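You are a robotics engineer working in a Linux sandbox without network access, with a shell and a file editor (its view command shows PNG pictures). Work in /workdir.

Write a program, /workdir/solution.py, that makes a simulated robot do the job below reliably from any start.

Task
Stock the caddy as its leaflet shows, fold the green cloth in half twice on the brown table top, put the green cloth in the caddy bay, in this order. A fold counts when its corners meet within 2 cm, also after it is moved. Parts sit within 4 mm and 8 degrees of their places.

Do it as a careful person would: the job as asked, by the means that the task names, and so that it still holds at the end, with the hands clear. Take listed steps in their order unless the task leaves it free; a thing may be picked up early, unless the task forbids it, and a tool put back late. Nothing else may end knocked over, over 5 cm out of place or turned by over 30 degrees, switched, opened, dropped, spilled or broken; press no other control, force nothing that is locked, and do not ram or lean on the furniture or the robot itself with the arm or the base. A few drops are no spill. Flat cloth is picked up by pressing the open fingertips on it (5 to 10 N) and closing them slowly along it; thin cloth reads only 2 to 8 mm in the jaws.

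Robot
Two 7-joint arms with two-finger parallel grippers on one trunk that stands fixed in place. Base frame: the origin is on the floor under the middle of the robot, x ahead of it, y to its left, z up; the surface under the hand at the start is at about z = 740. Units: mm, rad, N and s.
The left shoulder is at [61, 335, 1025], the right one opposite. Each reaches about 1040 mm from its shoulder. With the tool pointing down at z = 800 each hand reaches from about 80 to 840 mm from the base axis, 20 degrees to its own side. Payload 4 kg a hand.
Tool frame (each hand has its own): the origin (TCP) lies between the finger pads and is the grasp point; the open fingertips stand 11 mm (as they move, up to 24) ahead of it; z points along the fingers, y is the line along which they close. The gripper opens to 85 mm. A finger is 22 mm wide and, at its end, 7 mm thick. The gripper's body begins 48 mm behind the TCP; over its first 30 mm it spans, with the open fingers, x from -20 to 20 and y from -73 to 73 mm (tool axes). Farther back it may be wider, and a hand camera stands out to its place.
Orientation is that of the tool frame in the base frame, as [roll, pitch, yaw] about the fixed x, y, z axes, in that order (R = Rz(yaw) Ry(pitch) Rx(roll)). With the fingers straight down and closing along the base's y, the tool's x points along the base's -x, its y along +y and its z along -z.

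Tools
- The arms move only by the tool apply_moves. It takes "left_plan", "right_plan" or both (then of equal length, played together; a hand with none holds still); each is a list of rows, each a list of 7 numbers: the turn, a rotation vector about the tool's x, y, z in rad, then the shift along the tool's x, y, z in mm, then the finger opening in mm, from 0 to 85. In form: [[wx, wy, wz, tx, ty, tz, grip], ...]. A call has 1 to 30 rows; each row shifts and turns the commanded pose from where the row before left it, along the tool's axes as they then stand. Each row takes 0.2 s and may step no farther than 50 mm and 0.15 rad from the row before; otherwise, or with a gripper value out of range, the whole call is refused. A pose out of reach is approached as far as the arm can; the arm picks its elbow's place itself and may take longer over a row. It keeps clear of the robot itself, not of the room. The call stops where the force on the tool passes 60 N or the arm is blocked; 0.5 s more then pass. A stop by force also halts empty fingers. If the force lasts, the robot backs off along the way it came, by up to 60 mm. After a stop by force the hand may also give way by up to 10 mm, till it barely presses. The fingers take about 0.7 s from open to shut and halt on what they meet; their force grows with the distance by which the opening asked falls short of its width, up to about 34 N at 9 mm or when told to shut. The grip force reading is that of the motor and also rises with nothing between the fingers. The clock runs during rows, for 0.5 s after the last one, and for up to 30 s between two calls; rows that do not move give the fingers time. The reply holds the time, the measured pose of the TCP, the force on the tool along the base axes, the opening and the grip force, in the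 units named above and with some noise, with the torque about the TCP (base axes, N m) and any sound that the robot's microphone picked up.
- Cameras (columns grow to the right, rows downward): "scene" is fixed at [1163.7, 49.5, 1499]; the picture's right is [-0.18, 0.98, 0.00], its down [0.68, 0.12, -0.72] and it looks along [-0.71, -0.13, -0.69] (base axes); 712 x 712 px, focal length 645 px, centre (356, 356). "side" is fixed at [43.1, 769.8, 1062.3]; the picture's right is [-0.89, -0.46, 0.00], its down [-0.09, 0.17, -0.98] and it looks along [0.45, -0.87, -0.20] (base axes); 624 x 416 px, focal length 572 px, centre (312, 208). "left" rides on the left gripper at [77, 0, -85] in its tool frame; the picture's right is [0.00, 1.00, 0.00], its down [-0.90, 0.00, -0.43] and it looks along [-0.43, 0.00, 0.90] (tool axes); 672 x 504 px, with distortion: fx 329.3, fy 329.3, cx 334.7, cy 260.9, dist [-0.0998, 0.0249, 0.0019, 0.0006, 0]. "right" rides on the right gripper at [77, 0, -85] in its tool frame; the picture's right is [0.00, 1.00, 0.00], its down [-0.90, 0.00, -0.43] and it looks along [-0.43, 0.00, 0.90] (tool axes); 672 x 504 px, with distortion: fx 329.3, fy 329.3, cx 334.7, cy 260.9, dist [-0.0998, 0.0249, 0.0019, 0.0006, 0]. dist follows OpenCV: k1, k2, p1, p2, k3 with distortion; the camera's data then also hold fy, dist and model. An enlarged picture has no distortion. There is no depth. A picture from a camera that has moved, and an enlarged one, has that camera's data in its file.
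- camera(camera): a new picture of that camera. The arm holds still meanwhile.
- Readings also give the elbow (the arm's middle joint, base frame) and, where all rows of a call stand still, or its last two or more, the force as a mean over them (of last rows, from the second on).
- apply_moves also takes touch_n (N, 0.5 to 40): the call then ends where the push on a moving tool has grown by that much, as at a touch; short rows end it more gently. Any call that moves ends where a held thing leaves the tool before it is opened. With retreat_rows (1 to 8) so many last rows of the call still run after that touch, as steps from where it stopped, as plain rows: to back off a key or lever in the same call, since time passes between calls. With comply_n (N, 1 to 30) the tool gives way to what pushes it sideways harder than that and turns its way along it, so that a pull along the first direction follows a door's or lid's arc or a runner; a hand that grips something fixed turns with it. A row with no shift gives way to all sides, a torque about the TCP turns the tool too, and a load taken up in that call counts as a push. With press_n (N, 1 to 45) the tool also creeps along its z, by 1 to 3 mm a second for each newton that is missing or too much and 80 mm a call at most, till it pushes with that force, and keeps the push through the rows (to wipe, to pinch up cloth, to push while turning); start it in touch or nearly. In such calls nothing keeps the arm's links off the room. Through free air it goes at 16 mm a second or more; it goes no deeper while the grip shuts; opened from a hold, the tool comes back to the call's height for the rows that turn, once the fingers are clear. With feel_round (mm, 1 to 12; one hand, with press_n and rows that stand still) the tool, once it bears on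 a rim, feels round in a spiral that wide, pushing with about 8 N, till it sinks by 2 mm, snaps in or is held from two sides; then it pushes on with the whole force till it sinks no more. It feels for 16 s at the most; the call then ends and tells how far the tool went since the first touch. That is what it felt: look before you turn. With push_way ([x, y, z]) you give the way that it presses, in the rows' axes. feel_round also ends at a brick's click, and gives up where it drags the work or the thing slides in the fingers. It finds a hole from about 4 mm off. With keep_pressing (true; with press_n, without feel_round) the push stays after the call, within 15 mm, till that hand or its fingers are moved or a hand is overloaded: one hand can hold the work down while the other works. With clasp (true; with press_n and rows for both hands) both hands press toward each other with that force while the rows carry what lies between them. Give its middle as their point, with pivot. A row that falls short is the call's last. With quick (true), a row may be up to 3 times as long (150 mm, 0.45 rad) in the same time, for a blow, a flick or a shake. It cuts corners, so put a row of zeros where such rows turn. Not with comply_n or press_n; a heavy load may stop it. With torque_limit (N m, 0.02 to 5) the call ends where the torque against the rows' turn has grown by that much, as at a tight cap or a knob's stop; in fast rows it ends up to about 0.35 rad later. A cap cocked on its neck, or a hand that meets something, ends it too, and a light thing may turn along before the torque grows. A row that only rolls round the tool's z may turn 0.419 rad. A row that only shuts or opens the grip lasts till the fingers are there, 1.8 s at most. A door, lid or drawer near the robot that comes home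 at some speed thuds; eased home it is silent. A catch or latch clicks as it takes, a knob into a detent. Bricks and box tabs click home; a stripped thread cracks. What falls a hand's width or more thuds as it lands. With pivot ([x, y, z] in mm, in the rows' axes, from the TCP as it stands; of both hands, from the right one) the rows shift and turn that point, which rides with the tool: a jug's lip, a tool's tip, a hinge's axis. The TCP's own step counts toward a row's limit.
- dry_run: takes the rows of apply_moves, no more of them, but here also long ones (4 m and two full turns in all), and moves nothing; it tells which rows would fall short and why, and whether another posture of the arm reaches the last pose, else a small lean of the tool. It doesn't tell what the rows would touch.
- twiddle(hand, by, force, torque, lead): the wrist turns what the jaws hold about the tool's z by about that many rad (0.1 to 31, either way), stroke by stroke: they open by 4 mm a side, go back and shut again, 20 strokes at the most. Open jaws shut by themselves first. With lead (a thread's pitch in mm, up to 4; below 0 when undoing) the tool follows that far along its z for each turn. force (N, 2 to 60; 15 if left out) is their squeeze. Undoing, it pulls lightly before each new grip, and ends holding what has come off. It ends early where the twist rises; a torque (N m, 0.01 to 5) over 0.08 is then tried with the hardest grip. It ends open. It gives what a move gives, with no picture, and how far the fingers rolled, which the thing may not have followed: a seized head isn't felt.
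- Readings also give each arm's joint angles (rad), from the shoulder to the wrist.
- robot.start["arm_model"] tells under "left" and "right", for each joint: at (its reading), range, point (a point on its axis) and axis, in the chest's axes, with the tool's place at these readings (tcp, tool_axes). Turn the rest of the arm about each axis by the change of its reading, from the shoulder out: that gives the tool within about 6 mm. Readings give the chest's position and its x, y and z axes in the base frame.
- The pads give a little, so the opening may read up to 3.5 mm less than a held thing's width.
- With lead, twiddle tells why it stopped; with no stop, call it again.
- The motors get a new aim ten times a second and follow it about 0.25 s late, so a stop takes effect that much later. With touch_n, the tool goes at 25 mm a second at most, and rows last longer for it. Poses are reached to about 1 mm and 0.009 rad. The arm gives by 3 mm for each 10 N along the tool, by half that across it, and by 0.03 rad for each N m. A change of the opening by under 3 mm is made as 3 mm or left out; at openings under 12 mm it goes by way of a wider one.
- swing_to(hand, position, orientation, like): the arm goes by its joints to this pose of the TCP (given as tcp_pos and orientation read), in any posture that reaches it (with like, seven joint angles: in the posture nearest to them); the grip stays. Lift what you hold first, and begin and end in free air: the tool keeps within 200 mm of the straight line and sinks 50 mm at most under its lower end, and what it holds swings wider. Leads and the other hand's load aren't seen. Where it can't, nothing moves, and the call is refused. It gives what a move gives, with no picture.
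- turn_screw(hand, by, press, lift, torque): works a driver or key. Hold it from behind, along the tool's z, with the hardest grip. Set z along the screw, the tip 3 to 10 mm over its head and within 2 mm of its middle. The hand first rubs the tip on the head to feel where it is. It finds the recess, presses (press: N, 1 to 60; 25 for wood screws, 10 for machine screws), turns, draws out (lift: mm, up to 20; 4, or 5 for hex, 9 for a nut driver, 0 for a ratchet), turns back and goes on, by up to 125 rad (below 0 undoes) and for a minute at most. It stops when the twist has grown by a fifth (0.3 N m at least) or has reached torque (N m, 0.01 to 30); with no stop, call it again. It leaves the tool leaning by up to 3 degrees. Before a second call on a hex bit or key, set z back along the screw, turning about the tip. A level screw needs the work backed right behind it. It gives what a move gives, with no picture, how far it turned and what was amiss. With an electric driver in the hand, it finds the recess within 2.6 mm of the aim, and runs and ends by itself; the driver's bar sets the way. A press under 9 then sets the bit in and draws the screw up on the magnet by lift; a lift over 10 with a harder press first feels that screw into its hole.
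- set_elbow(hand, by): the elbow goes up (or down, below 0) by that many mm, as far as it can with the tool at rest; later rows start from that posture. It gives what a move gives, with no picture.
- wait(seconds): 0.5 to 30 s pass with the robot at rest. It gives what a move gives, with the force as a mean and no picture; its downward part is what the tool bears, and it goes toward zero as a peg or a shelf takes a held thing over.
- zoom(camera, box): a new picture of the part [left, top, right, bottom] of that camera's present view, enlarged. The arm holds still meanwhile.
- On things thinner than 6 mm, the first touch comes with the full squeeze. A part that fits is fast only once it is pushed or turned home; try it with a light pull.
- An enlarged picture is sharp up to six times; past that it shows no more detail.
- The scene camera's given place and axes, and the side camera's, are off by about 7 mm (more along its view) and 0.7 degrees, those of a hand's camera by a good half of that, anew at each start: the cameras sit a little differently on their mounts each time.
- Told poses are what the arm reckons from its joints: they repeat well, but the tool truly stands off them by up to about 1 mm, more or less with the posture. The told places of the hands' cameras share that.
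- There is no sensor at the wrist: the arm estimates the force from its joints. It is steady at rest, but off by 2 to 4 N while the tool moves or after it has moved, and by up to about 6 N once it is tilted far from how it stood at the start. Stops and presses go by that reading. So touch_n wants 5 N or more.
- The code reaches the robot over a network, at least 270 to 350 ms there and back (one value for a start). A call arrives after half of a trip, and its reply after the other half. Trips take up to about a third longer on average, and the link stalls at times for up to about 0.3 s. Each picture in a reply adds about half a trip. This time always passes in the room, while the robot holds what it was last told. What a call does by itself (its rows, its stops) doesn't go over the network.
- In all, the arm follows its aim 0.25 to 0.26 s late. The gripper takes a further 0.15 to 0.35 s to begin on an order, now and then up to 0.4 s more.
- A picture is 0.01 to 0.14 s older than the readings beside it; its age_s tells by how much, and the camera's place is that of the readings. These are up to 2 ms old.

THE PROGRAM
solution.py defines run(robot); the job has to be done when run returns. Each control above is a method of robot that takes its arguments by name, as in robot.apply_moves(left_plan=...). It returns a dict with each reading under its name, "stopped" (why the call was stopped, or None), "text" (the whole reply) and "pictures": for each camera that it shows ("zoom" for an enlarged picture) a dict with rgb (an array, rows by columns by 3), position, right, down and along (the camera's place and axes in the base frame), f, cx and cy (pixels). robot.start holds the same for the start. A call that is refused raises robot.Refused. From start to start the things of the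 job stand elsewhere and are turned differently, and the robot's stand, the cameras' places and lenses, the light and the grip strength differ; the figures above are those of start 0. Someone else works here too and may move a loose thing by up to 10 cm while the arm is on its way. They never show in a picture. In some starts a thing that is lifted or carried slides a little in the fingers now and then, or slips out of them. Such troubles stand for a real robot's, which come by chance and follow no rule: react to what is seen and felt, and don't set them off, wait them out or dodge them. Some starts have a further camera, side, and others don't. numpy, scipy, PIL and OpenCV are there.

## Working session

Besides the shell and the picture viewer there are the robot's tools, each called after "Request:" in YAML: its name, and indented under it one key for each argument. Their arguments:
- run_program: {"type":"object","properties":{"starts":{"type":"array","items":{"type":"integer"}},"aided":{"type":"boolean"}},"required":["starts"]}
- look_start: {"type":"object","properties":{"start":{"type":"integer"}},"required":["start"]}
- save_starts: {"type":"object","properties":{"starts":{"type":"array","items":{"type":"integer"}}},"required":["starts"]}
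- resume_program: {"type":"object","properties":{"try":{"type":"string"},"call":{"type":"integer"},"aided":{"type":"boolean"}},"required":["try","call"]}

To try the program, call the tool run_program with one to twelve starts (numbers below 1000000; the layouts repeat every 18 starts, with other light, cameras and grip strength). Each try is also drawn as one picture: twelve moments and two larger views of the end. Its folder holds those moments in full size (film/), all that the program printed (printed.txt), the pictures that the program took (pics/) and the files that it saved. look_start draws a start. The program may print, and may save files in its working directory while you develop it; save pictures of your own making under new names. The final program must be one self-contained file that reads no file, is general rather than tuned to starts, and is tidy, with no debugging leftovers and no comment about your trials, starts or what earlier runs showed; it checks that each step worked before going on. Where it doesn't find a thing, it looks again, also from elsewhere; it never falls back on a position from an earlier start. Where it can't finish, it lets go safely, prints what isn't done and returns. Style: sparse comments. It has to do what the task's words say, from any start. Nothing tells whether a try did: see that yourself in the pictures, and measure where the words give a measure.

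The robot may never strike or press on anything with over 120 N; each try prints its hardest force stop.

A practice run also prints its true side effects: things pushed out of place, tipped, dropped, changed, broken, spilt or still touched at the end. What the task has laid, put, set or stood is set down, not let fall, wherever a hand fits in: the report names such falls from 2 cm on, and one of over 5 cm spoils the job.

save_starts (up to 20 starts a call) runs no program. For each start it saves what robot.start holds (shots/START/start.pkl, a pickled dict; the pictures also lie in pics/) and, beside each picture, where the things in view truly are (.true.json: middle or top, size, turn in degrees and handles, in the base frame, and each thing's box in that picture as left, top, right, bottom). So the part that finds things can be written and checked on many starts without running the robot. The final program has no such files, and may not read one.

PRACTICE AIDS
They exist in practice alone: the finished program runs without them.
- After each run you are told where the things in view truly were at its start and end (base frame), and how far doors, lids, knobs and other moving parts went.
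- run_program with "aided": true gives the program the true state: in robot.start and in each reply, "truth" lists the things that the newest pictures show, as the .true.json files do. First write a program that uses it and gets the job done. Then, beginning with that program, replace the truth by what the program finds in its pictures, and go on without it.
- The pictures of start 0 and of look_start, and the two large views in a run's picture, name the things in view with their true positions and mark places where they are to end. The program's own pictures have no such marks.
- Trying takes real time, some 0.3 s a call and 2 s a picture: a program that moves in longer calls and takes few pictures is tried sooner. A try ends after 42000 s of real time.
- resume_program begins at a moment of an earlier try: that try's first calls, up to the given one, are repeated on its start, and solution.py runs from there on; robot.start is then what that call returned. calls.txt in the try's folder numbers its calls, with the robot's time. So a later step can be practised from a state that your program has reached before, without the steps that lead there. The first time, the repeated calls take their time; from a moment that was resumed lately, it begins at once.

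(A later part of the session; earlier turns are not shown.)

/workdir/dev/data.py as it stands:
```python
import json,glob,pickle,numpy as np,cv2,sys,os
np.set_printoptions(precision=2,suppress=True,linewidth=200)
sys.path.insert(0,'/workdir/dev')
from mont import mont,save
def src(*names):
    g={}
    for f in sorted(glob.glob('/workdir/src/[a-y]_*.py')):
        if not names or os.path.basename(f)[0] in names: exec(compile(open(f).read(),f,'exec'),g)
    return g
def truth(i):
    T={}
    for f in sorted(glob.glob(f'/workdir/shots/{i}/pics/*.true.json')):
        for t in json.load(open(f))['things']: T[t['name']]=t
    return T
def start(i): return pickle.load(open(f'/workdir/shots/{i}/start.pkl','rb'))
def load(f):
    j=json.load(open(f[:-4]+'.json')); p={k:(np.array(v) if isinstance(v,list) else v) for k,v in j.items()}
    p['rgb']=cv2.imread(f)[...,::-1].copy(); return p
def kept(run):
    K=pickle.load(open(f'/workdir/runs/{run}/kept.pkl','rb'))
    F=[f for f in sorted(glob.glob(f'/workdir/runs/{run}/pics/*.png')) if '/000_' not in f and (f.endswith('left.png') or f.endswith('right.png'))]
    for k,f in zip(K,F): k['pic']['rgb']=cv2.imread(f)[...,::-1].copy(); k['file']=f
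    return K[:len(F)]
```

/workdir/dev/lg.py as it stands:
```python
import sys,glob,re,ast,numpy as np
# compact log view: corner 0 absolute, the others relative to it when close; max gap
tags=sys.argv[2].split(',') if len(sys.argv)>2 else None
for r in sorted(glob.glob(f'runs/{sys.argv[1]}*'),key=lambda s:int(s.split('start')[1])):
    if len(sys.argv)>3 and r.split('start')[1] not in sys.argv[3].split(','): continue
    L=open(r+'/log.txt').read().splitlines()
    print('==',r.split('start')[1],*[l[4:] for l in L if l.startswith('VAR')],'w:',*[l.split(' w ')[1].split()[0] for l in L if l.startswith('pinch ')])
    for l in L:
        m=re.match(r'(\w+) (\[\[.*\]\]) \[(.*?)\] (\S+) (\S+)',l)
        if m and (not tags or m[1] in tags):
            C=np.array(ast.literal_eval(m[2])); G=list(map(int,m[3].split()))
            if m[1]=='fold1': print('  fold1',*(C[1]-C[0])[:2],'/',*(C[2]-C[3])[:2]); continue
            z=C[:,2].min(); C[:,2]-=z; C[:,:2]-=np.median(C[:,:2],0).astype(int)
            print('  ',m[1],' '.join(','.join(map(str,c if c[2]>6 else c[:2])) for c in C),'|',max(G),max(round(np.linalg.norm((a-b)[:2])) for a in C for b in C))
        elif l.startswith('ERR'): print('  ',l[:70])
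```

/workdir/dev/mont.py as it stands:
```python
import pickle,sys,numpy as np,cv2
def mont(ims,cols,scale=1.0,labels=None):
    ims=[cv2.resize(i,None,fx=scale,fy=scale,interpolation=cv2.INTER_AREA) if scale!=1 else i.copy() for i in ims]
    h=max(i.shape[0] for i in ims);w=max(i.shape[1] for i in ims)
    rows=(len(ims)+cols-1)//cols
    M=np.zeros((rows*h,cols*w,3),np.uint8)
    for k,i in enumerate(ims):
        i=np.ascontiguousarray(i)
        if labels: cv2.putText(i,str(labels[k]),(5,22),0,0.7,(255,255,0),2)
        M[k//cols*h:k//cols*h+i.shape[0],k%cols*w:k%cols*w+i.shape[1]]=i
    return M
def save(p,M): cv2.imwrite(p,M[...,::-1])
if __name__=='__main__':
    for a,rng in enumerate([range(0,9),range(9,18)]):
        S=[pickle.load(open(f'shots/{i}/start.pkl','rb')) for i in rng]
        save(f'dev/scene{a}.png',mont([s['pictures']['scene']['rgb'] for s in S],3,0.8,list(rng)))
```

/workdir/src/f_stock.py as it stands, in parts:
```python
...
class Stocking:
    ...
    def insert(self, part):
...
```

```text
truly, at the end (base frame, mm): blue caddy middle [513.0, -362.0, 773.0], turned -90.0 degrees; filler tub middle [386.0, -300.0, 767.0], turned -92.0 degrees; roller sleeve middle [385.0, -368.0, 800.0], turned -161.0 degrees; stain bottle middle [385.0, -424.0, 779.0], turned 155.0 degrees; green cloth middle [404.0, 81.0, 747.0], its own corners [[356.0, 189.0, 741.0], [357.0, 188.0, 743.0], [343.0, 173.0, 741.0], [337.0, 163.0, 742.0]], 26% lying open; brown table top top [680.0, 175.0, 740.0], turned -90.0 degrees; caddy bay top [548.0, -362.0, 746.0], turned -90.0 degrees; white mailer front wall middle [404.0, 520.0, 741.0], turned to 0.0 degrees (shut 90.0, open 0.0); white mailer right front ear middle [405.0, 410.0, 741.0], turned to -0.0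 degrees (shut 90.0, open 0.0); white mailer middle [490.0, 520.0, 741.0], turned -90.0 degrees; white mailer right outer wall middle [490.0, 402.0, 741.0], turned to -0.0 degrees (shut 90.0, open 0.0); white mailer left front ear middle [405.0, 630.0, 741.0], turned to -0.0 degrees (shut 90.0, open 0.0); white mailer right wall top middle [490.0, 369.0, 741.0], turned to 0.0 degrees (shut 90.0, open 0.0); white mailer right inner wall middle [490.0, 337.0, 741.0], turned to 0.0 degrees (shut 90.0, open 0.0); white mailer left outer wall middle [490.0, 638.0, 741.0], turned to -0.0 degrees (shut 90.0, open 0.0); white mailer back wall middle [576.0, 520.0, 741.0], turned to -0.0 degrees (shut 90.0, open 0.0)
truly, parts that move: white mailer right inner wall turns from 90 (shut) to 0 (open) degrees: 0 at the start, 0 to 0 on the way, 0 at the end; white mailer right wall top turns from 90 (shut) to 0 (open) degrees: 0 at the start, 0 to 0 on the way, 0 at the end; white mailer right outer wall turns from 90 (shut) to 0 (open) degrees: -0 at the start, -0 to -0 on the way, -0 at the end; white mailer right back ear turns from 90 (shut) to 0 (open) degrees: 0 at the start, 0 to 0 on the way, 0 at the end; white mailer right front ear turns from 90 (shut) to 0 (open) degrees: -0 at the start, -0 to -0 on the way, -0 at the end; white mailer right lid wing turns from 90 (shut) to 0 (open) degrees: 0 at the start, 0 to 0 on the way, 0 at the end; white mailer front wall turns from 90 (shut) to 0 (open) degrees: 0 at the start, 0 to 0 on the way, 0 at the end; white mailer left front ear turns from 90 (shut) to 0 (open) degrees: -0 at the start, -0 to -0 on the way, -0 at the end

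start 131: the program ran to its end; ended at 337 s after 148 calls; force stops 0; side effects: none; picture: runs/020_start131/film.png
truly, at the start (base frame, mm): blue caddy middle [610.0, -221.0, 773.0], turned -94.0 degrees; filler tub middle [632.0, -48.0, 761.0], turned -83.0 degrees; roller sleeve middle [514.0, -35.0, 778.0], turned -174.0 degrees; stain bottle middle [711.0, -20.0, 773.0], turned -94.0 degrees; green cloth middle [572.0, 241.0, 741.0], its own corners [[412.0, 51.0, 741.0], [717.0, 53.0, 741.0], [723.0, 418.0, 741.0], [418.0, 415.0, 741.0]], 100% lying open; brown table top top [730.0, 325.0, 740.0], turned -90.0 degrees; caddy bay top [645.0, -223.0, 746.0], turned -94.0 degrees
truly, at the end (base frame, mm): blue caddy middle [608.0, -213.0, 773.0], turned -90.0 degrees; filler tub middle [481.0, -153.0, 767.0], turned -136.0 degrees; roller sleeve middle [481.0, -219.0, 800.0], turned 179.0 degrees; stain bottle middle [481.0, -275.0, 779.0], turned -28.0 degrees; green cloth middle [463.0, 230.0, 746.0], its own corners [[424.0, 341.0, 741.0], [439.0, 339.0, 749.0], [417.0, 332.0, 741.0], [412.0, 325.0, 743.0]], 27% lying open; brown table top top [730.0, 325.0, 740.0], turned -90.0 degrees; caddy bay top [643.0, -214.0, 746.0], turned -90.0 degrees; white mailer right front ear middle [455.0, 560.0, 741.0], turned to -0.0 degrees (shut 90.0, open 0.0); leaflet middle [905.0, 70.0, 873.0], turned -91.0 degrees; white mailer right inner wall middle [540.0, 487.0, 741.0], turned to 0.0 degrees (shut 90.0, open 0.0); white mailer right wall top middle [540.0, 519.0, 741.0], turned to 0.0 degrees (shut 90.0, open 0.0); white mailer right outer wall middle [540.0, 552.0, 741.0], turned to -0.0 degrees (shut 90.0, open 0.0); white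 mailer front wall middle [454.0, 670.0, 741.0], turned to 0.0 degrees (shut 90.0, open 0.0); white mailer middle [540.0, 670.0, 741.0], turned -90.0 degrees; white mailer right back ear middle [624.0, 560.0, 741.0], turned to 0.0 degrees (shut 90.0, open 0.0); white mailer left front ear middle [455.0, 780.0, 741.0], turned to -0.0 degrees (shut 90.0, open 0.0)
truly, parts that move: white mailer right front ear turns from 90 (shut) to 0 (open) degrees: -0 at the start, -0 to -0 on the way, -0 at the end; white mailer right inner wall turns from 90 (shut) to 0 (open) degrees: 0 at the start, 0 to 0 on the way, 0 at the end; white mailer right wall top turns from 90 (shut) to 0 (open) degrees: 0 at the start, 0 to 0 on the way, 0 at the end; white mailer right outer wall turns from 90 (shut) to 0 (open) degrees: -0 at the start, -0 to -0 on the way, -0 at the end; white mailer front wall turns from 90 (shut) to 0 (open) degrees: 0 at the start, 0 to 0 on the way, 0 at the end; white mailer right back ear turns from 90 (shut) to 0 (open) degrees: 0 at the start, 0 to 0 on the way, 0 at the end; white mailer left front ear turns from 90 (shut) to 0 (open) degrees: -0 at the start, -0 to -0 on the way, -0 at the end; white mailer back wall turns from 90 (shut) to 0 (open) degrees: -0 at the start, -0 to -0 on the way, -0 at the end

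start 132: the program ran to its end; ended at 307 s after 141 calls; force stops 0; side effects: none; picture: runs/020_start132/film.png
truly, at the start (base frame, mm): blue caddy middle [521.0, -358.0, 773.0], turned -84.0 degrees; filler tub middle [379.0, -185.0, 761.0], turned -3.0 degrees; roller sleeve middle [668.0, -193.0, 778.0], turned 33.0 degrees; stain bottle middle [540.0, -196.0, 773.0], turned -97.0 degrees; green cloth middle [527.0, 93.0, 741.0], its own corners [[371.0, -101.0, 741.0], [676.0, -91.0, 741.0], [672.0, 273.0, 741.0], [368.0, 263.0, 741.0]], 100% lying open; brown table top top [680.0, 175.0, 740.0], turned -90.0 degrees; caddy bay top [556.0, -354.0, 746.0], turned -84.0 degrees; white mailer right inner wall middle [490.0, 337.0, 741.0], turned to 0.0 degrees (shut 90.0, open 0.0)
truly, at the end (base frame, mm): blue caddy middle [521.0, -358.0, 773.0], turned -84.0 degrees; filler tub middle [387.0, -314.0, 767.0], turned -70.0 degrees; roller sleeve middle [395.0, -379.0, 800.0], turned -65.0 degrees; stain bottle middle [401.0, -434.0, 779.0], turned -16.0 degrees; green cloth middle [418.0, 107.0, 746.0], its own corners [[382.0, 214.0, 742.0], [394.0, 218.0, 751.0], [374.0, 212.0, 741.0], [369.0, 205.0, 742.0]], 27% lying open; brown table top top [680.0, 175.0, 740.0], turned -90.0 degrees; caddy bay top [556.0, -354.0, 746.0], turned -84.0 degrees; white mailer front wall middle [404.0, 520.0, 741.0], turned to 0.0 degrees (shut 90.0, open 0.0); white mailer right front ear middle [405.0, 410.0, 741.0], turned to -0.0 degrees (shut 90.0, open 0.0); white mailer middle [490.0, 520.0, 741.0], turned -90.0 degrees; white mailer right outer wall middle [490.0, 402.0, 741.0], turned to -0.0 degrees (shut 90.0, open 0.0);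 white mailer left front ear middle [405.0, 630.0, 741.0], turned to -0.0 degrees (shut 90.0, open 0.0); white mailer right wall top middle [490.0, 369.0, 741.0], turned to 0.0 degrees (shut 90.0, open 0.0); white mailer right inner wall middle [490.0, 337.0, 741.0], turned to 0.0 degrees (shut 90.0, open 0.0); white mailer left outer wall middle [490.0, 638.0, 741.0], turned to -0.0 degrees (shut 90.0, open 0.0); white mailer back wall middle [576.0, 520.0, 741.0], turned to -0.0 degrees (shut 90.0, open 0.0)
truly, parts that move: white mailer right inner wall turns from 90 (shut) to 0 (open) degrees: 0 at the start, 0 to 0 on the way, 0 at the end; white mailer front wall turns from 90 (shut) to 0 (open) degrees: 0 at the start, 0 to 0 on the way, 0 at the end; white mailer right front ear turns from 90 (shut) to 0 (open) degrees: -0 at the start, -0 to -0 on the way, -0 at the end; white mailer right outer wall turns from 90 (shut) to 0 (open) degrees: -0 at the start, -0 to -0 on the way, -0 at the end; white mailer left front ear turns from 90 (shut) to 0 (open) degrees: -0 at the start, -0 to -0 on the way, -0 at the end; white mailer right wall top turns from 90 (shut) to 0 (open) degrees: 0 at the start, 0 to 0 on the way, 0 at the end; white mailer left outer wall turns from 90 (shut) to 0 (open) degrees: -0 at the start, -0 to -0 on the way, -0 at the end; white mailer back wall turns from 90 (shut) to 0 (open) degrees: -0 at the start, -0 to -0 on the way, -0 at the end

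start 134: the program ran to its end; ended at 249 s after 113 calls; force stops 0; side effects: none; picture: runs/020_start134/film.png
truly, at the start (base frame, mm): blue caddy middle [556.0, -333.0, 773.0], turned -90.0 degrees; filler tub middle [455.0, -171.0, 761.0], turned -71.0 degrees; roller sleeve middle [569.0, -161.0, 778.0], turned -18.0 degrees; stain bottle middle [690.0, -115.0, 773.0], turned -45.0 degrees; green cloth middle [534.0, 130.0, 741.0], its own corners [[397.0, -77.0, 741.0], [700.0, -40.0, 741.0], [664.0, 323.0, 741.0], [361.0, 286.0, 741.0]], 100% lying open; brown table top top [680.0, 225.0, 740.0], turned -90.0 degrees; caddy bay top [591.0, -334.0, 746.0], turned -90.0 degrees
truly, at the end (base frame, mm): blue caddy middle [557.0, -331.0, 773.0], turned -90.0 degrees; filler tub middle [429.0, -272.0, 767.0], turned -123.0 degrees; roller sleeve middle [429.0, -339.0, 800.0], turned -32.0 degrees; stain bottle middle [430.0, -395.0, 779.0], turned -89.0 degrees; green cloth middle [594.0, -326.0, 754.0], its own corners [[690.0, -260.0, 747.0], [670.0, -263.0, 752.0], [585.0, -256.0, 747.0], [606.0, -272.0, 747.0]], 25% lying open; brown table top top [680.0, 225.0, 740.0], turned -90.0 degrees; caddy bay top [592.0, -331.0, 746.0], turned -90.0 degrees; white mailer right front ear middle [405.0, 460.0, 741.0], turned to -0.0 degrees (shut 90.0, open 0.0); white mailer front wall middle [404.0, 570.0, 741.0], turned to 0.0 degrees (shut 90.0, open 0.0); white mailer right outer wall middle [490.0, 452.0, 741.0], turned to -0.0 degrees (shut 90.0, open 0.0); white mailer right wall top middle [490.0, 419.0, 741.0], turned to 0.0 degrees (shut 90.0, open 0.0); white mailer middle [490.0, 570.0, 741.0], turned -90.0 degrees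; white mailer right inner wall middle [490.0, 387.0, 741.0], turned to 0.0 degrees (shut 90.0, open 0.0); white mailer right back ear middle [575.0, 460.0, 741.0], turned to 0.0 degrees (shut 90.0, open 0.0); white mailer left front ear middle [405.0, 680.0, 741.0], turned to -0.0 degrees (shut 90.0, open 0.0); white mailer back wall middle [576.0, 570.0, 741.0], turned to -0.0 degrees (shut 90.0, open 0.0)
truly, parts that move: white mailer right front ear turns from 90 (shut) to 0 (open) degrees: -0 at the start, -0 to -0 on the way, -0 at the end; white mailer front wall turns from 90 (shut) to 0 (open) degrees: 0 at the start, 0 to 0 on the way, 0 at the end; white mailer right outer wall turns from 90 (shut) to 0 (open) degrees: -0 at the start, -0 to -0 on the way, -0 at the end; white mailer right wall top turns from 90 (shut) to 0 (open) degrees: 0 at the start, 0 to 0 on the way, 0 at the end; white mailer right inner wall turns from 90 (shut) to 0 (open) degrees: 0 at the start, 0 to 0 on the way, 0 at the end; white mailer right back ear turns from 90 (shut) to 0 (open) degrees: 0 at the start, 0 to 0 on the way, 0 at the end; white mailer left front ear turns from 90 (shut) to 0 (open) degrees: -0 at the start, -0 to -0 on the way, -0 at the end; white mailer back wall turns from 90 (shut) to 0 (open) degrees: -0 at the start, -0 to -0 on the way, -0 at the end

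start 135: the program ran to its end; ended at 250 s after 116 calls; force stops 0; side effects: none; picture: runs/020_start135/film.png
truly, at the start (base frame, mm): blue caddy middle [604.0, -321.0, 773.0], turned -92.0 degrees; filler tub middle [782.0, -122.0, 761.0], turned 38.0 degrees; roller sleeve middle [479.0, -118.0, 778.0], turned 3.0 degrees; stain bottle middle [594.0, -117.0, 773.0], turned 131.0 degrees; green cloth middle [594.0, 123.0, 741.0], its own corners [[485.0, -100.0, 741.0], [780.0, -24.0, 741.0], [697.0, 331.0, 741.0], [402.0, 255.0, 741.0]], 100% lying open; brown table top top [730.0, 225.0, 740.0], turned -90.0 degrees; caddy bay top [639.0, -322.0, 746.0], turned -92.0 degrees
truly, at the end (base frame, mm): blue caddy middle [604.0, -321.0, 773.0], turned -92.0 degrees; filler tub middle [478.0, -256.0, 767.0], turned -9.0 degrees; roller sleeve middle [477.0, -322.0, 800.0], turned -28.0 degrees; stain bottle middle [474.0, -379.0, 779.0], turned -156.0 degrees; green cloth middle [466.0, 129.0, 746.0], its own corners [[424.0, 238.0, 741.0], [445.0, 238.0, 753.0], [417.0, 229.0, 741.0], [412.0, 223.0, 743.0]], 27% lying open; brown table top top [730.0, 225.0, 740.0], turned -90.0 degrees; caddy bay top [639.0, -322.0, 746.0], turned -92.0 degrees; white mailer right front ear middle [455.0, 460.0, 741.0], turned to -0.0 degrees (shut 90.0, open 0.0); white mailer front wall middle [454.0, 570.0, 741.0], turned to 0.0 degrees (shut 90.0, open 0.0); white mailer right outer wall middle [540.0, 452.0, 741.0], turned to -0.0 degrees (shut 90.0, open 0.0); white mailer right wall top middle [540.0, 419.0, 741.0], turned to 0.0 degrees (shut 90.0, open 0.0); white mailer middle [540.0, 570.0, 741.0], turned -90.0 degrees; white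 mailer right inner wall middle [540.0, 387.0, 741.0], turned to 0.0 degrees (shut 90.0, open 0.0); white mailer right back ear middle [624.0, 460.0, 741.0], turned to 0.0 degrees (shut 90.0, open 0.0); white mailer back wall middle [626.0, 570.0, 741.0], turned to -0.0 degrees (shut 90.0, open 0.0); leaflet middle [939.0, -76.0, 873.0], turned -87.0 degrees
truly, parts that move: white mailer right front ear turns from 90 (shut) to 0 (open) degrees: -0 at the start, -0 to -0 on the way, -0 at the end; white mailer front wall turns from 90 (shut) to 0 (open) degrees: 0 at the start, 0 to 0 on the way, 0 at the end; white mailer right outer wall turns from 90 (shut) to 0 (open) degrees: -0 at the start, -0 to -0 on the way, -0 at the end; white mailer right wall top turns from 90 (shut) to 0 (open) degrees: 0 at the start, 0 to 0 on the way, 0 at the end; white mailer right inner wall turns from 90 (shut) to 0 (open) degrees: 0 at the start, 0 to 0 on the way, 0 at the end; white mailer right back ear turns from 90 (shut) to 0 (open) degrees: 0 at the start, 0 to 0 on the way, 0 at the end; white mailer back wall turns from 90 (shut) to 0 (open) degrees: -0 at the start, -0 to -0 on the way, -0 at the end; white mailer left back ear turns from 90 (shut) to 0 (open) degrees: 0 at the start, 0 to 0 on the way, 0 at the end

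start 137: the program ran to its end; ended at 247 s after 114 calls; force stops 0; side effects: none; picture: runs/020_start137/film.png
truly, at the start (base frame, mm): blue caddy middle [550.0, -361.0, 773.0], turned -89.0 degrees; filler tub middle [467.0, -205.0, 761.0], turned -88.0 degrees; roller sleeve middle [606.0, -198.0, 778.0], turned -101.0 degrees; stain bottle middle [400.0, -214.0, 773.0], turned 140.0 degrees; green cloth middle [550.0, 95.0, 741.0], its own corners [[424.0, -119.0, 741.0], [724.0, -66.0, 741.0], [670.0, 294.0, 741.0], [369.0, 242.0, 741.0]], 100% lying open; brown table top top [680.0, 175.0, 740.0], turned -90.0 degrees; caddy bay top [585.0, -360.0, 746.0], turned -89.0 degrees; white mailer right inner wall middle [490.0, 337.0, 741.0], turned to 0.0 degrees (shut 90.0, open 0.0); white mailer right wall top middle [490.0, 369.0, 741.0], turned to 0.0 degrees (shut 90.0, open 0.0)
truly, at the end (base frame, mm): blue caddy middle [552.0, -355.0, 773.0], turned -87.0 degrees; filler tub middle [422.0, -302.0, 767.0], turned -154.0 degrees; roller sleeve middle [425.0, -367.0, 800.0], turned -112.0 degrees; stain bottle middle [427.0, -424.0, 779.0], turned -172.0 degrees; green cloth middle [589.0, -346.0, 754.0], its own corners [[666.0, -261.0, 747.0], [674.0, -277.0, 752.0], [579.0, -265.0, 747.0], [602.0, -266.0, 747.0]], 26% lying open; brown table top top [680.0, 175.0, 740.0], turned -90.0 degrees; caddy bay top [587.0, -353.0, 746.0], turned -87.0 degrees; white mailer front wall middle [404.0, 520.0, 741.0], turned to 0.0 degrees (shut 90.0, open 0.0); white mailer right front ear middle [405.0, 410.0, 741.0], turned to -0.0 degrees (shut 90.0, open 0.0); white mailer middle [490.0, 520.0, 741.0], turned -90.0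 degrees; white mailer right outer wall middle [490.0, 402.0, 741.0], turned to -0.0 degrees (shut 90.0, open 0.0); white mailer left front ear middle [405.0, 630.0, 741.0], turned to -0.0 degrees (shut 90.0, open 0.0); white mailer right wall top middle [490.0, 369.0, 741.0], turned to 0.0 degrees (shut 90.0, open 0.0); white mailer right inner wall middle [490.0, 337.0, 741.0], turned to 0.0 degrees (shut 90.0, open 0.0); white mailer left outer wall middle [490.0, 638.0, 741.0], turned to -0.0 degrees (shut 90.0, open 0.0); white mailer back wall middle [576.0, 520.0, 741.0], turned to -0.0 degrees (shut 90.0, open 0.0)
truly, parts that move: white mailer right inner wall turns from 90 (shut) to 0 (open) degrees: 0 at the start, 0 to 0 on the way, 0 at the end; white mailer right wall top turns from 90 (shut) to 0 (open) degrees: 0 at the start, 0 to 0 on the way, 0 at the end; white mailer front wall turns from 90 (shut) to 0 (open) degrees: 0 at the start, 0 to 0 on the way, 0 at the end; white mailer right front ear turns from 90 (shut) to 0 (open) degrees: -0 at the start, -0 to -0 on the way, -0 at the end; white mailer right outer wall turns from 90 (shut) to 0 (open) degrees: -0 at the start, -0 to -0 on the way, -0 at the end; white mailer left front ear turns from 90 (shut) to 0 (open) degrees: -0 at the start, -0 to -0 on the way, -0 at the end; white mailer left outer wall turns from 90 (shut) to 0 (open) degrees: -0 at the start, -0 to -0 on the way, -0 at the end; white mailer back wall turns from 90 (shut) to 0 (open) degrees: -0 at the start, -0 to -0 on the way, -0 at the end

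start 139: the program ran to its end; ended at 276 s after 132 calls; force stops 0; side effects: none; picture: runs/020_start139/film.png
truly, at the start (base frame, mm): blue caddy middle [600.0, -366.0, 773.0], turned -93.0 degrees; filler tub middle [566.0, -213.0, 761.0], turned -97.0 degrees; roller sleeve middle [642.0, -174.0, 778.0], turned 138.0 degrees; stain bottle middle [476.0, -198.0, 773.0], turned 135.0 degrees; green cloth middle [586.0, 109.0, 741.0], its own corners [[454.0, -101.0, 741.0], [756.0, -57.0, 741.0], [711.0, 305.0, 741.0], [409.0, 261.0, 741.0]], 100% lying open; brown table top top [730.0, 175.0, 740.0], turned -90.0 degrees; caddy bay top [635.0, -368.0, 746.0], turned -93.0 degrees; white mailer right inner wall middle [540.0, 337.0, 741.0], turned to 0.0 degrees (shut 90.0, open 0.0); white mailer right wall top middle [540.0, 369.0, 741.0], turned to 0.0 degrees (shut 90.0, open 0.0)
truly, at the end (base frame, mm): blue caddy middle [600.0, -366.0, 773.0], turned -93.0 degrees; filler tub middle [476.0, -300.0, 767.0], turned -178.0 degrees; roller sleeve middle [473.0, -366.0, 800.0], turned 120.0 degrees; stain bottle middle [470.0, -422.0, 779.0], turned -154.0 degrees; green cloth middle [639.0, -371.0, 754.0], its own corners [[714.0, -284.0, 747.0], [721.0, -296.0, 747.0], [693.0, -285.0, 747.0], [686.0, -285.0, 748.0]], 26% lying open; brown table top top [730.0, 175.0, 740.0], turned -90.0 degrees; caddy bay top [635.0, -368.0, 746.0], turned -93.0 degrees; white mailer front wall middle [454.0, 520.0, 741.0], turned to 0.0 degrees (shut 90.0, open 0.0); white mailer right front ear middle [455.0, 410.0, 741.0], turned to -0.0 degrees (shut 90.0, open 0.0); white mailer middle [540.0, 520.0, 741.0], turned -90.0 degrees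; white mailer left front ear middle [455.0, 630.0, 741.0], turned to -0.0 degrees (shut 90.0, open 0.0); white mailer right outer wall middle [540.0, 402.0, 741.0], turned to -0.0 degrees (shut 90.0, open 0.0); white mailer right wall top middle [540.0, 369.0, 741.0], turned to 0.0 degrees (shut 90.0, open 0.0); white mailer right inner wall middle [540.0, 337.0, 741.0], turned to 0.0 degrees (shut 90.0, open 0.0); white mailer left outer wall middle [540.0, 638.0, 741.0], turned to -0.0 degrees (shut 90.0, open 0.0); white mailer back wall middle [626.0, 520.0, 741.0], turned to -0.0 degrees (shut 90.0, open 0.0)
truly, parts that move: white mailer right inner wall turns from 90 (shut) to 0 (open) degrees: 0 at the start, 0 to 0 on the way, 0 at the end; white mailer right wall top turns from 90 (shut) to 0 (open) degrees: 0 at the start, 0 to 0 on the way, 0 at the end; white mailer front wall turns from 90 (shut) to 0 (open) degrees: 0 at the start, 0 to 0 on the way, 0 at the end; white mailer right front ear turns from 90 (shut) to 0 (open) degrees: -0 at the start, -0 to -0 on the way, -0 at the end; white mailer left front ear turns from 90 (shut) to 0 (open) degrees: -0 at the start, -0 to -0 on the way, -0 at the end; white mailer right outer wall turns from 90 (shut) to 0 (open) degrees: -0 at the start, -0 to -0 on the way, -0 at the end; white mailer left outer wall turns from 90 (shut) to 0 (open) degrees: -0 at the start, -0 to -0 on the way, -0 at the end; white mailer back wall turns from 90 (shut) to 0 (open) degrees: -0 at the start, -0 to -0 on the way, -0 at the end

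start 140: the program ran to its end; ended at 279 s after 131 calls; force stops 0; side effects: none; picture: runs/020_start140/film.png
truly, at the start (base frame, mm): blue caddy middle [668.0, -265.0, 773.0], turned -90.0 degrees; filler tub middle [498.0, -110.0, 761.0], turned -163.0 degrees; roller sleeve middle [829.0, -106.0, 778.0], turned -6.0 degrees; stain bottle middle [622.0, -122.0, 773.0], turned 12.0 degrees; green cloth middle [609.0, 202.0, 741.0], its own corners [[465.0, 0.0, 741.0], [769.0, 27.0, 741.0], [745.0, 391.0, 741.0], [441.0, 364.0, 741.0]], 100% lying open; brown table top top [780.0, 275.0, 740.0], turned -90.0 degrees; caddy bay top [703.0, -266.0, 746.0], turned -90.0 degrees; white mailer right inner wall middle [590.0, 437.0, 741.0], turned to 0.0 degrees (shut 90.0, open 0.0); white mailer right wall top middle [590.0, 469.0, 741.0], turned to 0.0 degrees (shut 90.0, open 0.0); white mailer right front ear middle [505.0, 510.0, 741.0], turned to -0.0 degrees (shut 90.0, open 0.0); white mailer right outer wall middle [590.0, 502.0, 741.0], turned to -0.0 degrees (shut 90.0, open 0.0); white mailer right back ear middle [674.0, 510.0, 741.0], turned to 0.0 degrees (shut 90.0, open 0.0)
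truly, at the end (base frame, mm): blue caddy middle [665.0, -261.0, 773.0], turned -89.0 degrees; filler tub middle [536.0, -204.0, 767.0], turned 91.0 degrees; roller sleeve middle [538.0, -270.0, 800.0], turned -20.0 degrees; stain bottle middle [540.0, -327.0, 779.0], turned 29.0 degrees; green cloth middle [509.0, 180.0, 746.0], its own corners [[453.0, 284.0, 741.0], [482.0, 292.0, 750.0], [449.0, 275.0, 741.0], [445.0, 267.0, 743.0]], 27% lying open; brown table top top [780.0, 275.0, 740.0], turned -90.0 degrees; caddy bay top [700.0, -260.0, 746.0], turned -89.0 degrees; leaflet middle [983.0, -131.0, 873.0], turned -85.0 degrees; white mailer right front ear middle [505.0, 510.0, 741.0], turned to -0.0 degrees (shut 90.0, open 0.0); white mailer front wall middle [504.0, 620.0, 741.0], turned to 0.0 degrees (shut 90.0, open 0.0); white mailer right wall top middle [590.0, 469.0, 741.0], turned to 0.0 degrees (shut 90.0, open 0.0); white mailer right outer wall middle [590.0, 502.0, 741.0], turned to -0.0 degrees (shut 90.0, open 0.0); white mailer right inner wall middle [590.0, 437.0, 741.0], turned to 0.0 degrees (shut 90.0, open 0.0); white mailer middle [590.0, 620.0, 741.0], turned -90.0 degrees; white mailer left front ear middle [505.0, 730.0, 741.0], turned to -0.0 degrees (shut 90.0, open 0.0); white mailer right back ear middle [674.0, 510.0, 741.0], turned to 0.0 degrees (shut 90.0, open 0.0)
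truly, parts that move: white mailer right inner wall turns from 90 (shut) to 0 (open) degrees: 0 at the start, 0 to 0 on the way, 0 at the end; white mailer right wall top turns from 90 (shut) to 0 (open) degrees: 0 at the start, 0 to 0 on the way, 0 at the end; white mailer right front ear turns from 90 (shut) to 0 (open) degrees: -0 at the start, -0 to -0 on the way, -0 at the end; white mailer right outer wall turns from 90 (shut) to 0 (open) degrees: -0 at the start, -0 to -0 on the way, -0 at the end; white mailer right back ear turns from 90 (shut) to 0 (open) degrees: 0 at the start, 0 to 0 on the way, 0 at the end; white mailer front wall turns from 90 (shut) to 0 (open) degrees: 0 at the start, 0 to 0 on the way, 0 at the end; white mailer left front ear turns from 90 (shut) to 0 (open) degrees: -0 at the start, -0 to -0 on the way, -0 at the end; white mailer back wall turns from 90 (shut) to 0 (open) degrees: -0 at the start, -0 to -0 on the way, -0 at the end

start 141: the program ran to its end; ended at 385 s after 178 calls; force stops 0; side effects: none; picture: runs/020_start141/film.png
truly, at the start (base frame, mm): blue caddy middle [571.0, -253.0, 773.0], turned 90.0 degrees; filler tub middle [468.0, -81.0, 761.0], turned -104.0 degrees; roller sleeve middle [541.0, -69.0, 778.0], turned 39.0 degrees; stain bottle middle [703.0, -9.0, 774.0], turned -43.0 degrees; green cloth middle [593.0, 180.0, 741.0], its own corners [[430.0, -8.0, 741.0], [734.0, -10.0, 741.0], [745.0, 354.0, 741.0], [442.0, 357.0, 741.0]], 100% lying open; brown table top top [680.0, 275.0, 740.0], turned -90.0 degrees; caddy bay top [536.0, -253.0, 746.0], turned 90.0 degrees
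truly, at the end (base frame, mm): blue caddy middle [571.0, -251.0, 773.0], turned 90.0 degrees; filler tub middle [699.0, -311.0, 767.0], turned 1.0 degrees; roller sleeve middle [698.0, -245.0, 800.0], turned 160.0 degrees; stain bottle middle [698.0, -189.0, 779.0], turned -134.0 degrees; green cloth middle [543.0, -280.0, 766.0], its own corners [[640.0, -259.0, 747.0], [615.0, -267.0, 747.0], [600.0, -181.0, 747.0], [635.0, -313.0, 752.0]], 20% lying open; brown table top top [680.0, 275.0, 740.0], turned -90.0 degrees; caddy bay top [536.0, -251.0, 746.0], turned 90.0 degrees; white mailer right front ear middle [405.0, 510.0, 741.0], turned to -0.0 degrees (shut 90.0, open 0.0); white mailer right wall top middle [490.0, 469.0, 741.0], turned to 0.0 degrees (shut 90.0, open 0.0); white mailer right outer wall middle [490.0, 502.0, 741.0], turned to -0.0 degrees (shut 90.0, open 0.0); white mailer right inner wall middle [490.0, 437.0, 741.0], turned to 0.0 degrees (shut 90.0, open 0.0); white mailer front wall middle [404.0, 620.0, 741.0], turned to 0.0 degrees (shut 90.0, open 0.0); white mailer middle [490.0, 620.0, 741.0], turned -90.0 degrees; white mailer right back ear middle [574.0, 510.0, 741.0], turned to 0.0 degrees (shut 90.0, open 0.0); white mailer back wall middle [576.0, 620.0, 741.0], turned to -0.0 degrees (shut 90.0, open 0.0); white mailer left front ear middle [405.0, 730.0, 741.0], turned to -0.0 degrees (shut 90.0, open 0.0)
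truly, parts that move: white mailer right front ear turns from 90 (shut) to 0 (open) degrees: -0 at the start, -0 to -0 on the way, -0 at the end; white mailer right wall top turns from 90 (shut) to 0 (open) degrees: 0 at the start, 0 to 0 on the way, 0 at the end; white mailer right outer wall turns from 90 (shut) to 0 (open) degrees: -0 at the start, -0 to -0 on the way, -0 at the end; white mailer right inner wall turns from 90 (shut) to 0 (open) degrees: 0 at the start, 0 to 0 on the way, 0 at the end; white mailer front wall turns from 90 (shut) to 0 (open) degrees: 0 at the start, 0 to 0 on the way, 0 at the end; white mailer right back ear turns from 90 (shut) to 0 (open) degrees: 0 at the start, 0 to 0 on the way, 0 at the end; white mailer back wall turns from 90 (shut) to 0 (open) degrees: -0 at the start, -0 to -0 on the way, -0 at the end; white mailer left front ear turns from 90 (shut) to 0 (open) degrees: -0 at the start, -0 to -0 on the way, -0 at the end
```

```bash
cd /workdir; python3 dev/lg.py 020 fold1,fold2,smooth,pushed,around,clamped,hung,over,laid,bay; grep -h -E "^  (pile|jaws|push|force)|SHORT|STOP" runs/020*/log.txt | cut -c1-200 | head -70
```

```text
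== 126 0 41 (0, 0, 0) w: 2.4 2.4 3.6
  fold1 5 8 / 2 7
   fold2 5,6 18,-10 -4,4 -7,-3 | 27 26
   smooth 5,6 8,-9 -4,4 -7,-3 | 19 18
   pushed 4,7,8 9,-7,12 -4,4 -6,-3 | 21 17
   around 4,7,8 9,-7,12 -4,4 -6,-3 | 21 17
   clamped 5,8 10,-7,7 -4,4 -6,-3 | 19 18
   hung 2,38,12 22,36,9 -7,-49 -1,-36 | 90 90
   over 44,-4,13 38,-30,15 -50,10 -38,3 | 98 97
   laid 28,-4 10,-9 -68,4 -10,10 | 96 96
   bay 30,-3 13,-10 -68,3 -12,10 | 98 98
== 127 1 47 (0, 0, 1) w: 2.9 2.9 3.5
  fold1 2 10 / 3 7
   fold2 14,11 3,-14,8 -2,5 -6,-4 | 28 27
   smooth 5,5 14,11,7 -4,-5 -8,-14 | 34 33
   pushed 2,7 8,4,14 -2,-4 -7,-13 | 25 23
   around 2,7 8,4,14 -2,-4 -7,-13 | 25 23
   clamped 3,8 8,4,9 -3,-4 -7,-13 | 24 23
   hung -6,5 4,8 -3,-29,13 5,-4,20 | 40 38
   over 11,11 13,-1 -46,-8,8 -10,1,17 | 61 60
   laid 18,0 10,-2 -98,0 -9,18 | 116 116
   bay 17,-1 9,-3 -102,0 -9,17 | 119 119
== 128 2 53 (0, 0, 0) w: 2.5 2.5 5.6
  fold1 6 8 / 3 7
   fold2 12,19 3,-20,13 -2,4 -6,-3 | 42 40
   smooth 4,9 15,18 -4,-9 -7,-16 | 41 40
   pushed 6,8 21,5 -5,-5 -11,-11 | 36 36
   around 6,8 21,5 -5,-5 -11,-11 | 36 36
   clamped 6,8 21,5 -5,-5 -11,-11 | 36 36
   hung -53,10 8,2,36 94,-52,130 -7,-1 | 206 160
   over -5,94,35 -28,-35,16 28,-125,114 6,35 | 235 221
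   laid -3,89,40 -25,-39 56,-42 3,38 | 149 144
   bay -3,97,36 -27,-38 53,-45 3,37 | 157 153
== 130 4 41 (20, 0, 1) w: 2.5 2.5 6.5
  fold1 6 9 / 3 8
   fold2 4,4,14 7,-6,12 -3,7 -7,-4 | 20 16
   smooth 5,9 8,11 -5,-9 -10,-20 | 36 36
   pushed 7,9 8,8 -6,-7 -12,-17 | 32 32
   around 7,9 8,8 -6,-7 -12,-17 | 32 32
   clamped 7,9 8,8 -6,-7 -12,-17 | 32 32
   hung 7,9 8,8 -6,-7 -12,-17 | 32 32
   over 7,9 8,8 -6,-7 -12,-17 | 32 32
   laid 7,9 8,8 -6,-7 -12,-17 | 32 32
   bay 7,9 8,8 -6,-7 -12,-17 | 32 32
   ERR Failed('the cloth is not in view') Traceback (most recent call las
== 131 5 47 (20, 0, 0) w: 2.0 2.7 3.5
  fold1 5 8 / 3 7
   fold2 6,15 3,-14,15 -3,4 -6,-4 | 32 29
   smooth 3,7 13,14,8 -3,-6 -7,-14 | 35 34
   pushed 4,6 19,4,8 -3,-3 -8,-10 | 31 30
   around 4,6 19,4,8 -3,-3 -8,-10 | 31 30
   clamped 4,6 19,4,8 -3,-3 -8,-10 | 31 30
   hung 4,6 19,4,8 -3,-3 -8,-10 | 31 30
   over 4,6 19,4,8 -3,-3 -8,-10 | 31 30
   laid 4,6 19,4,8 -3,-3 -8,-10 | 31 30
   ERR Mishap('the right hand fell short of a pose') Traceback (most rece
== 132 6 53 (20, 0, 1) w: 2.8 2.4 4.0
  fold1 6 8 / 2 7
   fold2 0,-2,8 11,-16,23 0,10 -3,2 | 36 28
   smooth 4,3 10,29,28 -3,-3 -7,-10 | 50 43
   pushed 4,1 16,5,10 -4,-1 -9,-8 | 30 28
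   around 4,1 16,5,10 -4,-1 -9,-8 | 30 28
   clamped 4,1 16,5,10 -4,-1 -9,-8 | 30 28
   hung 4,1 16,5,10 -4,-1 -9,-8 | 30 28
   over 4,1 16,5,10 -4,-1 -9,-8 | 30 28
   laid 4,1 16,5,10 -4,-1 -9,-8 | 30 28
   bay 4,1 16,5,10 -4,-1 -9,-8 | 30 28
   ERR Failed('the cloth is not in view') Traceback (most recent call las
== 134 8 41 (0, 1, 0) w: 2.9 2.9 6.4
  fold1 5 8 / 3 7
   fold2 4,13,8 13,-5 -4,5 -8,-4 | 22 21
   smooth 4,14 7,-5 -4,5 -8,-4 | 22 22
   pushed 4,15 6,-4,11 -3,5 -7,-4 | 22 22
   around 4,15 6,-4,11 -3,5 -7,-4 | 22 22
   clamped 4,15 7,-4,8 -3,5 -6,-4 | 21 21
   hung -1,31 25,31 -4,-45 1,-30,9 | 81 81
   over 36,-2,7 31,-29,10 -54,2 -31,3,12 | 91 90
   laid 54,1 32,-1 -51,6 -31,-10 | 105 105
   bay 52,1 32,-2 -53,5 -32,-11 | 105 105
== 135 9 47 (0, 1, 1) w: 2.5 2.5 4.0
  fold1 5 7 / 2 6
   fold2 9,15 3,-16,17 -2,4 -5,-3 | 35 32
   smooth 5,7 10,12,13 -4,-6 -7,-13 | 32 30
   pushed 4,5 25,6,12 -3,-4 -8,-10 | 38 37
   around 4,5 25,5,12 -3,-4 -8,-10 | 38 36
   clamped 4,5 25,5,12 -3,-4 -8,-10 | 38 36
   hung 4,5 25,5,12 -3,-4 -8,-10 | 38 36
   over 4,5 25,5,12 -3,-4 -8,-10 | 38 36
   laid 4,5 25,5,12 -3,-4 -8,-10 | 38 36
   bay 4,5 25,5,12 -3,-4 -8,-10 | 38 36
   ERR Failed('the cloth is not in view') Traceback (most recent call las
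== 137 11 53 (0, 1, 0) w: 2.4 2.4 4.0
  fold1 5 7 / 3 6
   fold2 2,4,10 2,-32,19 -2,4 -6,-4 | 41 36
   smooth 2,2 9,10,12 -2,-2 -6,-10 | 27 25
   pushed 0,2,8 18,10,22 1,-1 -3,-10 | 35 29
   around 0,2,8 18,10,22 1,-1 -3,-10 | 35 29
   clamped 1,3 19,11,15 0,-2 -3,-11 | 34 31
   hung 10,23,16 19,33 -14,-56 -10,-22,16 | 95 95
   over 28,-6,21 37,-16,7 -70,5 -27,15,18 | 109 109
   laid 30,1,16 38,-12,8 -53,1 -29,-1 | 92 92
   bay 32,4 40,-12 -55,0 -32,-1 | 96 96
== 139 13 41 (20, 1, 1) w: 3.2 2.9 7.5
  fold1 8 7 / 2 6
   fold2 2,7,8 6,-7,15 -1,4 -4,-3 | 20 15
   smooth 2,9 8,28 -1,-9 -4,-17 | 47 47
   pushed 0,9 2,27 0,-9 -3,-17 | 44 44
   around 0,9 2,27 0,-9 -3,-17 | 44 44
   clamped 0,12 2,26 1,-12 0,-18,7 | 44 44
   hung -21,5 4,37 -3,-4 5,-10 | 47 47
   over 5,19 35,-17 -5,4 -14,-5 | 50 50
   laid 10,9 17,-2 -10,1,12 -12,-6,24 | 38 29
   bay 11,1 18,-11 -10,0 -17,0 | 37 37
== 140 14 47 (20, 1, 0) w: 2.9 2.3 4.3
  fold1 6 8 / 3 7
   fold2 4,14 4,-9,13 -4,4 -7,-4 | 26 23
   smooth 3,6 17,17 -2,-5 -5,-13 | 37 37
   pushed 2,5 31,13,9 -2,-4 -6,-12 | 45 45
   around 2,5 31,13,9 -2,-4 -6,-12 | 45 45
   clamped 2,5 31,13,9 -2,-4 -6,-12 | 45 45
   hung 2,5 31,13,9 -2,-4 -6,-12 | 45 45
   over 2,5 31,13,9 -2,-4 -6,-12 | 45 45
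   laid 2,5 31,13,9 -2,-4 -6,-12 | 45 45
   ERR Mishap('the right hand fell short of a pose') Traceback (most rece
== 141 15 53 (20, 1, 1) w: 2.4 2.4 4.4
  fold1 6 8 / 2 6
   fold2 6,15 5,-13,13 -4,4 -7,-3 | 30 28
   smooth 4,6 19,21 -3,-6 -6,-13 | 42 42
   pushed 1,6 39,26 0,-5 -2,-12 | 56 56
   around 1,6 39,26 0,-5 -2,-12 | 56 56
   clamped 1,6 38,26 0,-5 -2,-13 | 56 56
   hung -27,31 -56,4,11 28,-8,209 66,-3,37 | 220 122
   over 13,31 -12,21 -17,-82,202 12,-22 | 233 117
   laid 15,4 -10,-4 -22,85 11,-50 | 139 139
   bay 15,4 -10,-4 -25,82 10,-50 | 137 137
STOP stopped in row 19 (right hand): the held thing left the tool; the commanded pose is now the measured one
STOP stopped in row 4 (right hand): the force on the tool changed by as much as was asked; the commanded pose now lies on the row's line, as far along as the tool got
STOP stopped in row 7 (right hand): the force on the tool changed by as much as was asked; the commanded pose now lies on the row's line, as far along as the tool got
  push 100.96702892375495 crease [556.8 119.9 744. ]
  pile 30048 [ 60.7 323.8 744. ] length 141.32370736156307 overhang -18.033644902546772 true [-12.8  -7.9 -20.8 -22.9]
  jaws 4.0 34.2 [ 2.  -1.6  2.5] [1.5 0.1 1.1] [ 1.4  1.2 -0.3  1.8  1.6  1.4 -1.4]
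  force [ 0.5 -2.1  2.4]
  push 97.23121692233437 crease [652.4 233.2 744. ]
  pile 28998 [ 63.5 331.3 744. ] length 144.03486035860593 overhang -14.84408385931141 true [ -9.9  -3.9 -13.8 -18.8]
  jaws 2.9 30.2 [0.4 0.8 4.6] [-0.   0.7 -0.8] [ 1.5  1.2  0.2  1.7  1.8  0.9 -1.4]
  force [-1.   0.9  1.9]
  push 105.3718623919051 crease [560.8 110.8 744. ]
  pile 28812 [ 87.6 357.6 744. ] length 168.75435499467767 overhang 0.5251883280109837 true [57.8 72.8 46.8 40.8]
  jaws 1.1 43.8 [-2.9 -0.5  4.1] [ 0.4 -0.4 -0.9] [ 1.6  1.1 -0.1  1.8  1.4  1.2 -1.3]
  force [-9.2 -6.2 26.9]
  push 102.65746841707266 crease [560.6  76.3 744. ]
  pile 28786 [ 73.8 340.7 744. ] length 153.82207347827506 overhang -4.365426521724942 true [23.9 24.9 10.9  4.9]
  jaws 0.0 27.7 [-5.9  0.9 -2.9] [-0.1 -0.6 -0.5] [ 1.6  1.1 -0.1  1.9  1.5  1.2 -1.4]
  force [-3.4 -2.9 -0.2]
STOP stopped in row 5 (right hand): the force on the tool changed by as much as was asked; the commanded pose now lies on the row's line, as far along as the tool got
STOP stopped in row 3 (right hand): it sank and bears again, or is held from two sides; the commanded pose is now the measured one
  push 103.83636015295707 crease [610.3 218.9 744. ]
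  pile 29048 [ 81.6 346.6 744. ] length 166.38449602795333 overhang -2.9488373053800387 true [42.6 57.6 35.6 30.6]
  jaws 0.0 33.4 [ 1.5  0.9 -1.6] [ 0.   1.1 -1.4] [ 1.5  1.2 -0.   1.7  1.9  1.  -1.4]
  force [-3.6 -4.  21.4]
SHORT [652.6 -96.1 892.    3.2  -0.3   0.6   0.   22. ] time_s: 335.8
STOP stopped in row 20 (right hand): the held thing left the tool; the commanded pose is now the measured one
  push 103.29502813770688 crease [561.6  99.3 744. ]
  pile 29305 [ 86.  345.3 744. ] length 170.8586583698887 overhang 0.6086583698887011 true [49.9 61.9 41.9 36.9]
  jaws 0.0 32.6 [ 0.4  3.1 -2.2] [ 0.2 -0.6 -1. ] [ 1.5  1.2 -0.2  1.8  1.5  1.3 -1.3]
  force [1.  1.8 0.6]
  push 102.13328760376464 crease [554.7  94.8 744. ]
  pile 29890 [ 60.5 323.9 744. ] length 139.62078745874993 overhang -19.62921254125007 true [ -7.4  -5.4 -14.4 -18.4]
  jaws 4.4 20.7 [-0.6  0.4  4.4] [ 0.8 -1.3 -0.4] [ 1.6  1.1 -0.1  1.9  1.5  1.2 -1.4]
  force [-1.2  3.7  2.9]
  push 103.67201706079402 crease [612.1 120.4 744. ]
  pile 29744 [ 87.6 344.  744. ] length 171.3666167614972 overhang 2.8666167614971414 true [42.7 63.7 35.7 30.7]
  jaws 0.0 25.8 [ 3.   0.5 -2.7] [ 0.1 -0.9 -1.2] [ 1.6  1.1  0.1  1.8  1.5  1.  -1.3]
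  force [ 4.3 -0.1 -1.1]
  push 103.9922241298076 crease [559.8  77.7 744. ]
  pile 29392 [ 62.9 328.2 744. ] length 145.34898290430272 overhang -16.232995928594136 true [-21.7  -3.6 -20.7 -24.7]
  jaws 3.6 41.2 [-5.1  0.   3.3] [0.5 0.4 0.6] [ 1.6  1.1 -0.1  2.   1.5  1.2 -1.5]
  force [-0.7  1.6  3.9]
STOP stopped in row 5 (right hand): the held thing left the tool; the commanded pose is now the measured one
  push 102.67681923728728 crease [603.5  92.3 744. ]
  pile 28072 [ 53.7 337.6 744. ] length 128.22747592627127 overhang -19.982953219982168 true [-22.7 -20.6 -22.8 -25.9]
  jaws 4.4 25.3 [1.7 2.6 3.6] [ 0.5 -0.6  0.2] [ 1.6  1.1  0.1  1.9  1.5  1.  -1.4]
  force [-2.9  0.3 -1.1]
STOP stopped in row 19 (right hand): the held thing left the tool; the commanded pose is now the measured one
  push 101.47204919007942 crease [658.4 173.6 744. ]
  pile 29223 [ 78.4 345.9 744. ] length 160.54450871147225 overhang -2.559657955194382 true [22.5 51.5 18.5 14.5]
  jaws 0.0 22.6 [-2.3 -0.3 -0.4] [0.4 0.9 0.1] [ 1.6  1.2  0.3  1.7  1.6  0.8 -1.4]
  force [-6.6  2.2 18.1]
SHORT [ 716.8 -132.3  893.3    3.2   -0.2    0.5    0.    22. ] time_s: 277.7
STOP stopped in row 7 (right hand): the force on the tool changed by as much as was asked; the commanded pose now lies on the row's line, as far along as the tool got
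  push 103.51394606139002 crease [563.7 185.8 744. ]
  pile 29373 [ 71.5 333.1 744. ] length 151.89513166074482 overhang -8.313201672588491 true [ -7.6  30.4  -8.6 -10.6]
  jaws 2.0 37.0 [2.9 1.4 4.9] [ 0.6  0.4 -0. ] [ 1.6  1.2 -0.1  1.7  1.6  1.2 -1.3]
  force [0.3 2.3 0.7]
```

```bash
cd /workdir; ls runs/020_start126/pics | tail -12; python3 - <<'E'
import sys; sys.path.insert(0,'dev')
from data import *
rows=[]
for r in ['020_start126','020_start134','020_start139','020_start135']:
    F=sorted(glob.glob(f'runs/{r}/pics/*.png')); F=[f for f in F if 'scene' not in f and 'side' not in f]
    z=[i for i,f in enumerate(F) if 'zoom' in f][0]
    F=[F[z-4],F[z-1],F[z],F[z+1],F[z+2]]
    rows.append(np.hstack([cv2.resize(cv2.imread(f),(360,300),interpolation=cv2.INTER_AREA) for f in F]))
cv2.imwrite('dev/a.png',np.vstack(rows))
E
```

```text
203_right.json
203_right.png
205_right.json
205_right.png
207_right.json
207_right.png
211_zoom.json
211_zoom.png
215_zoom.json
215_zoom.png
221_right.json
221_right.png
```

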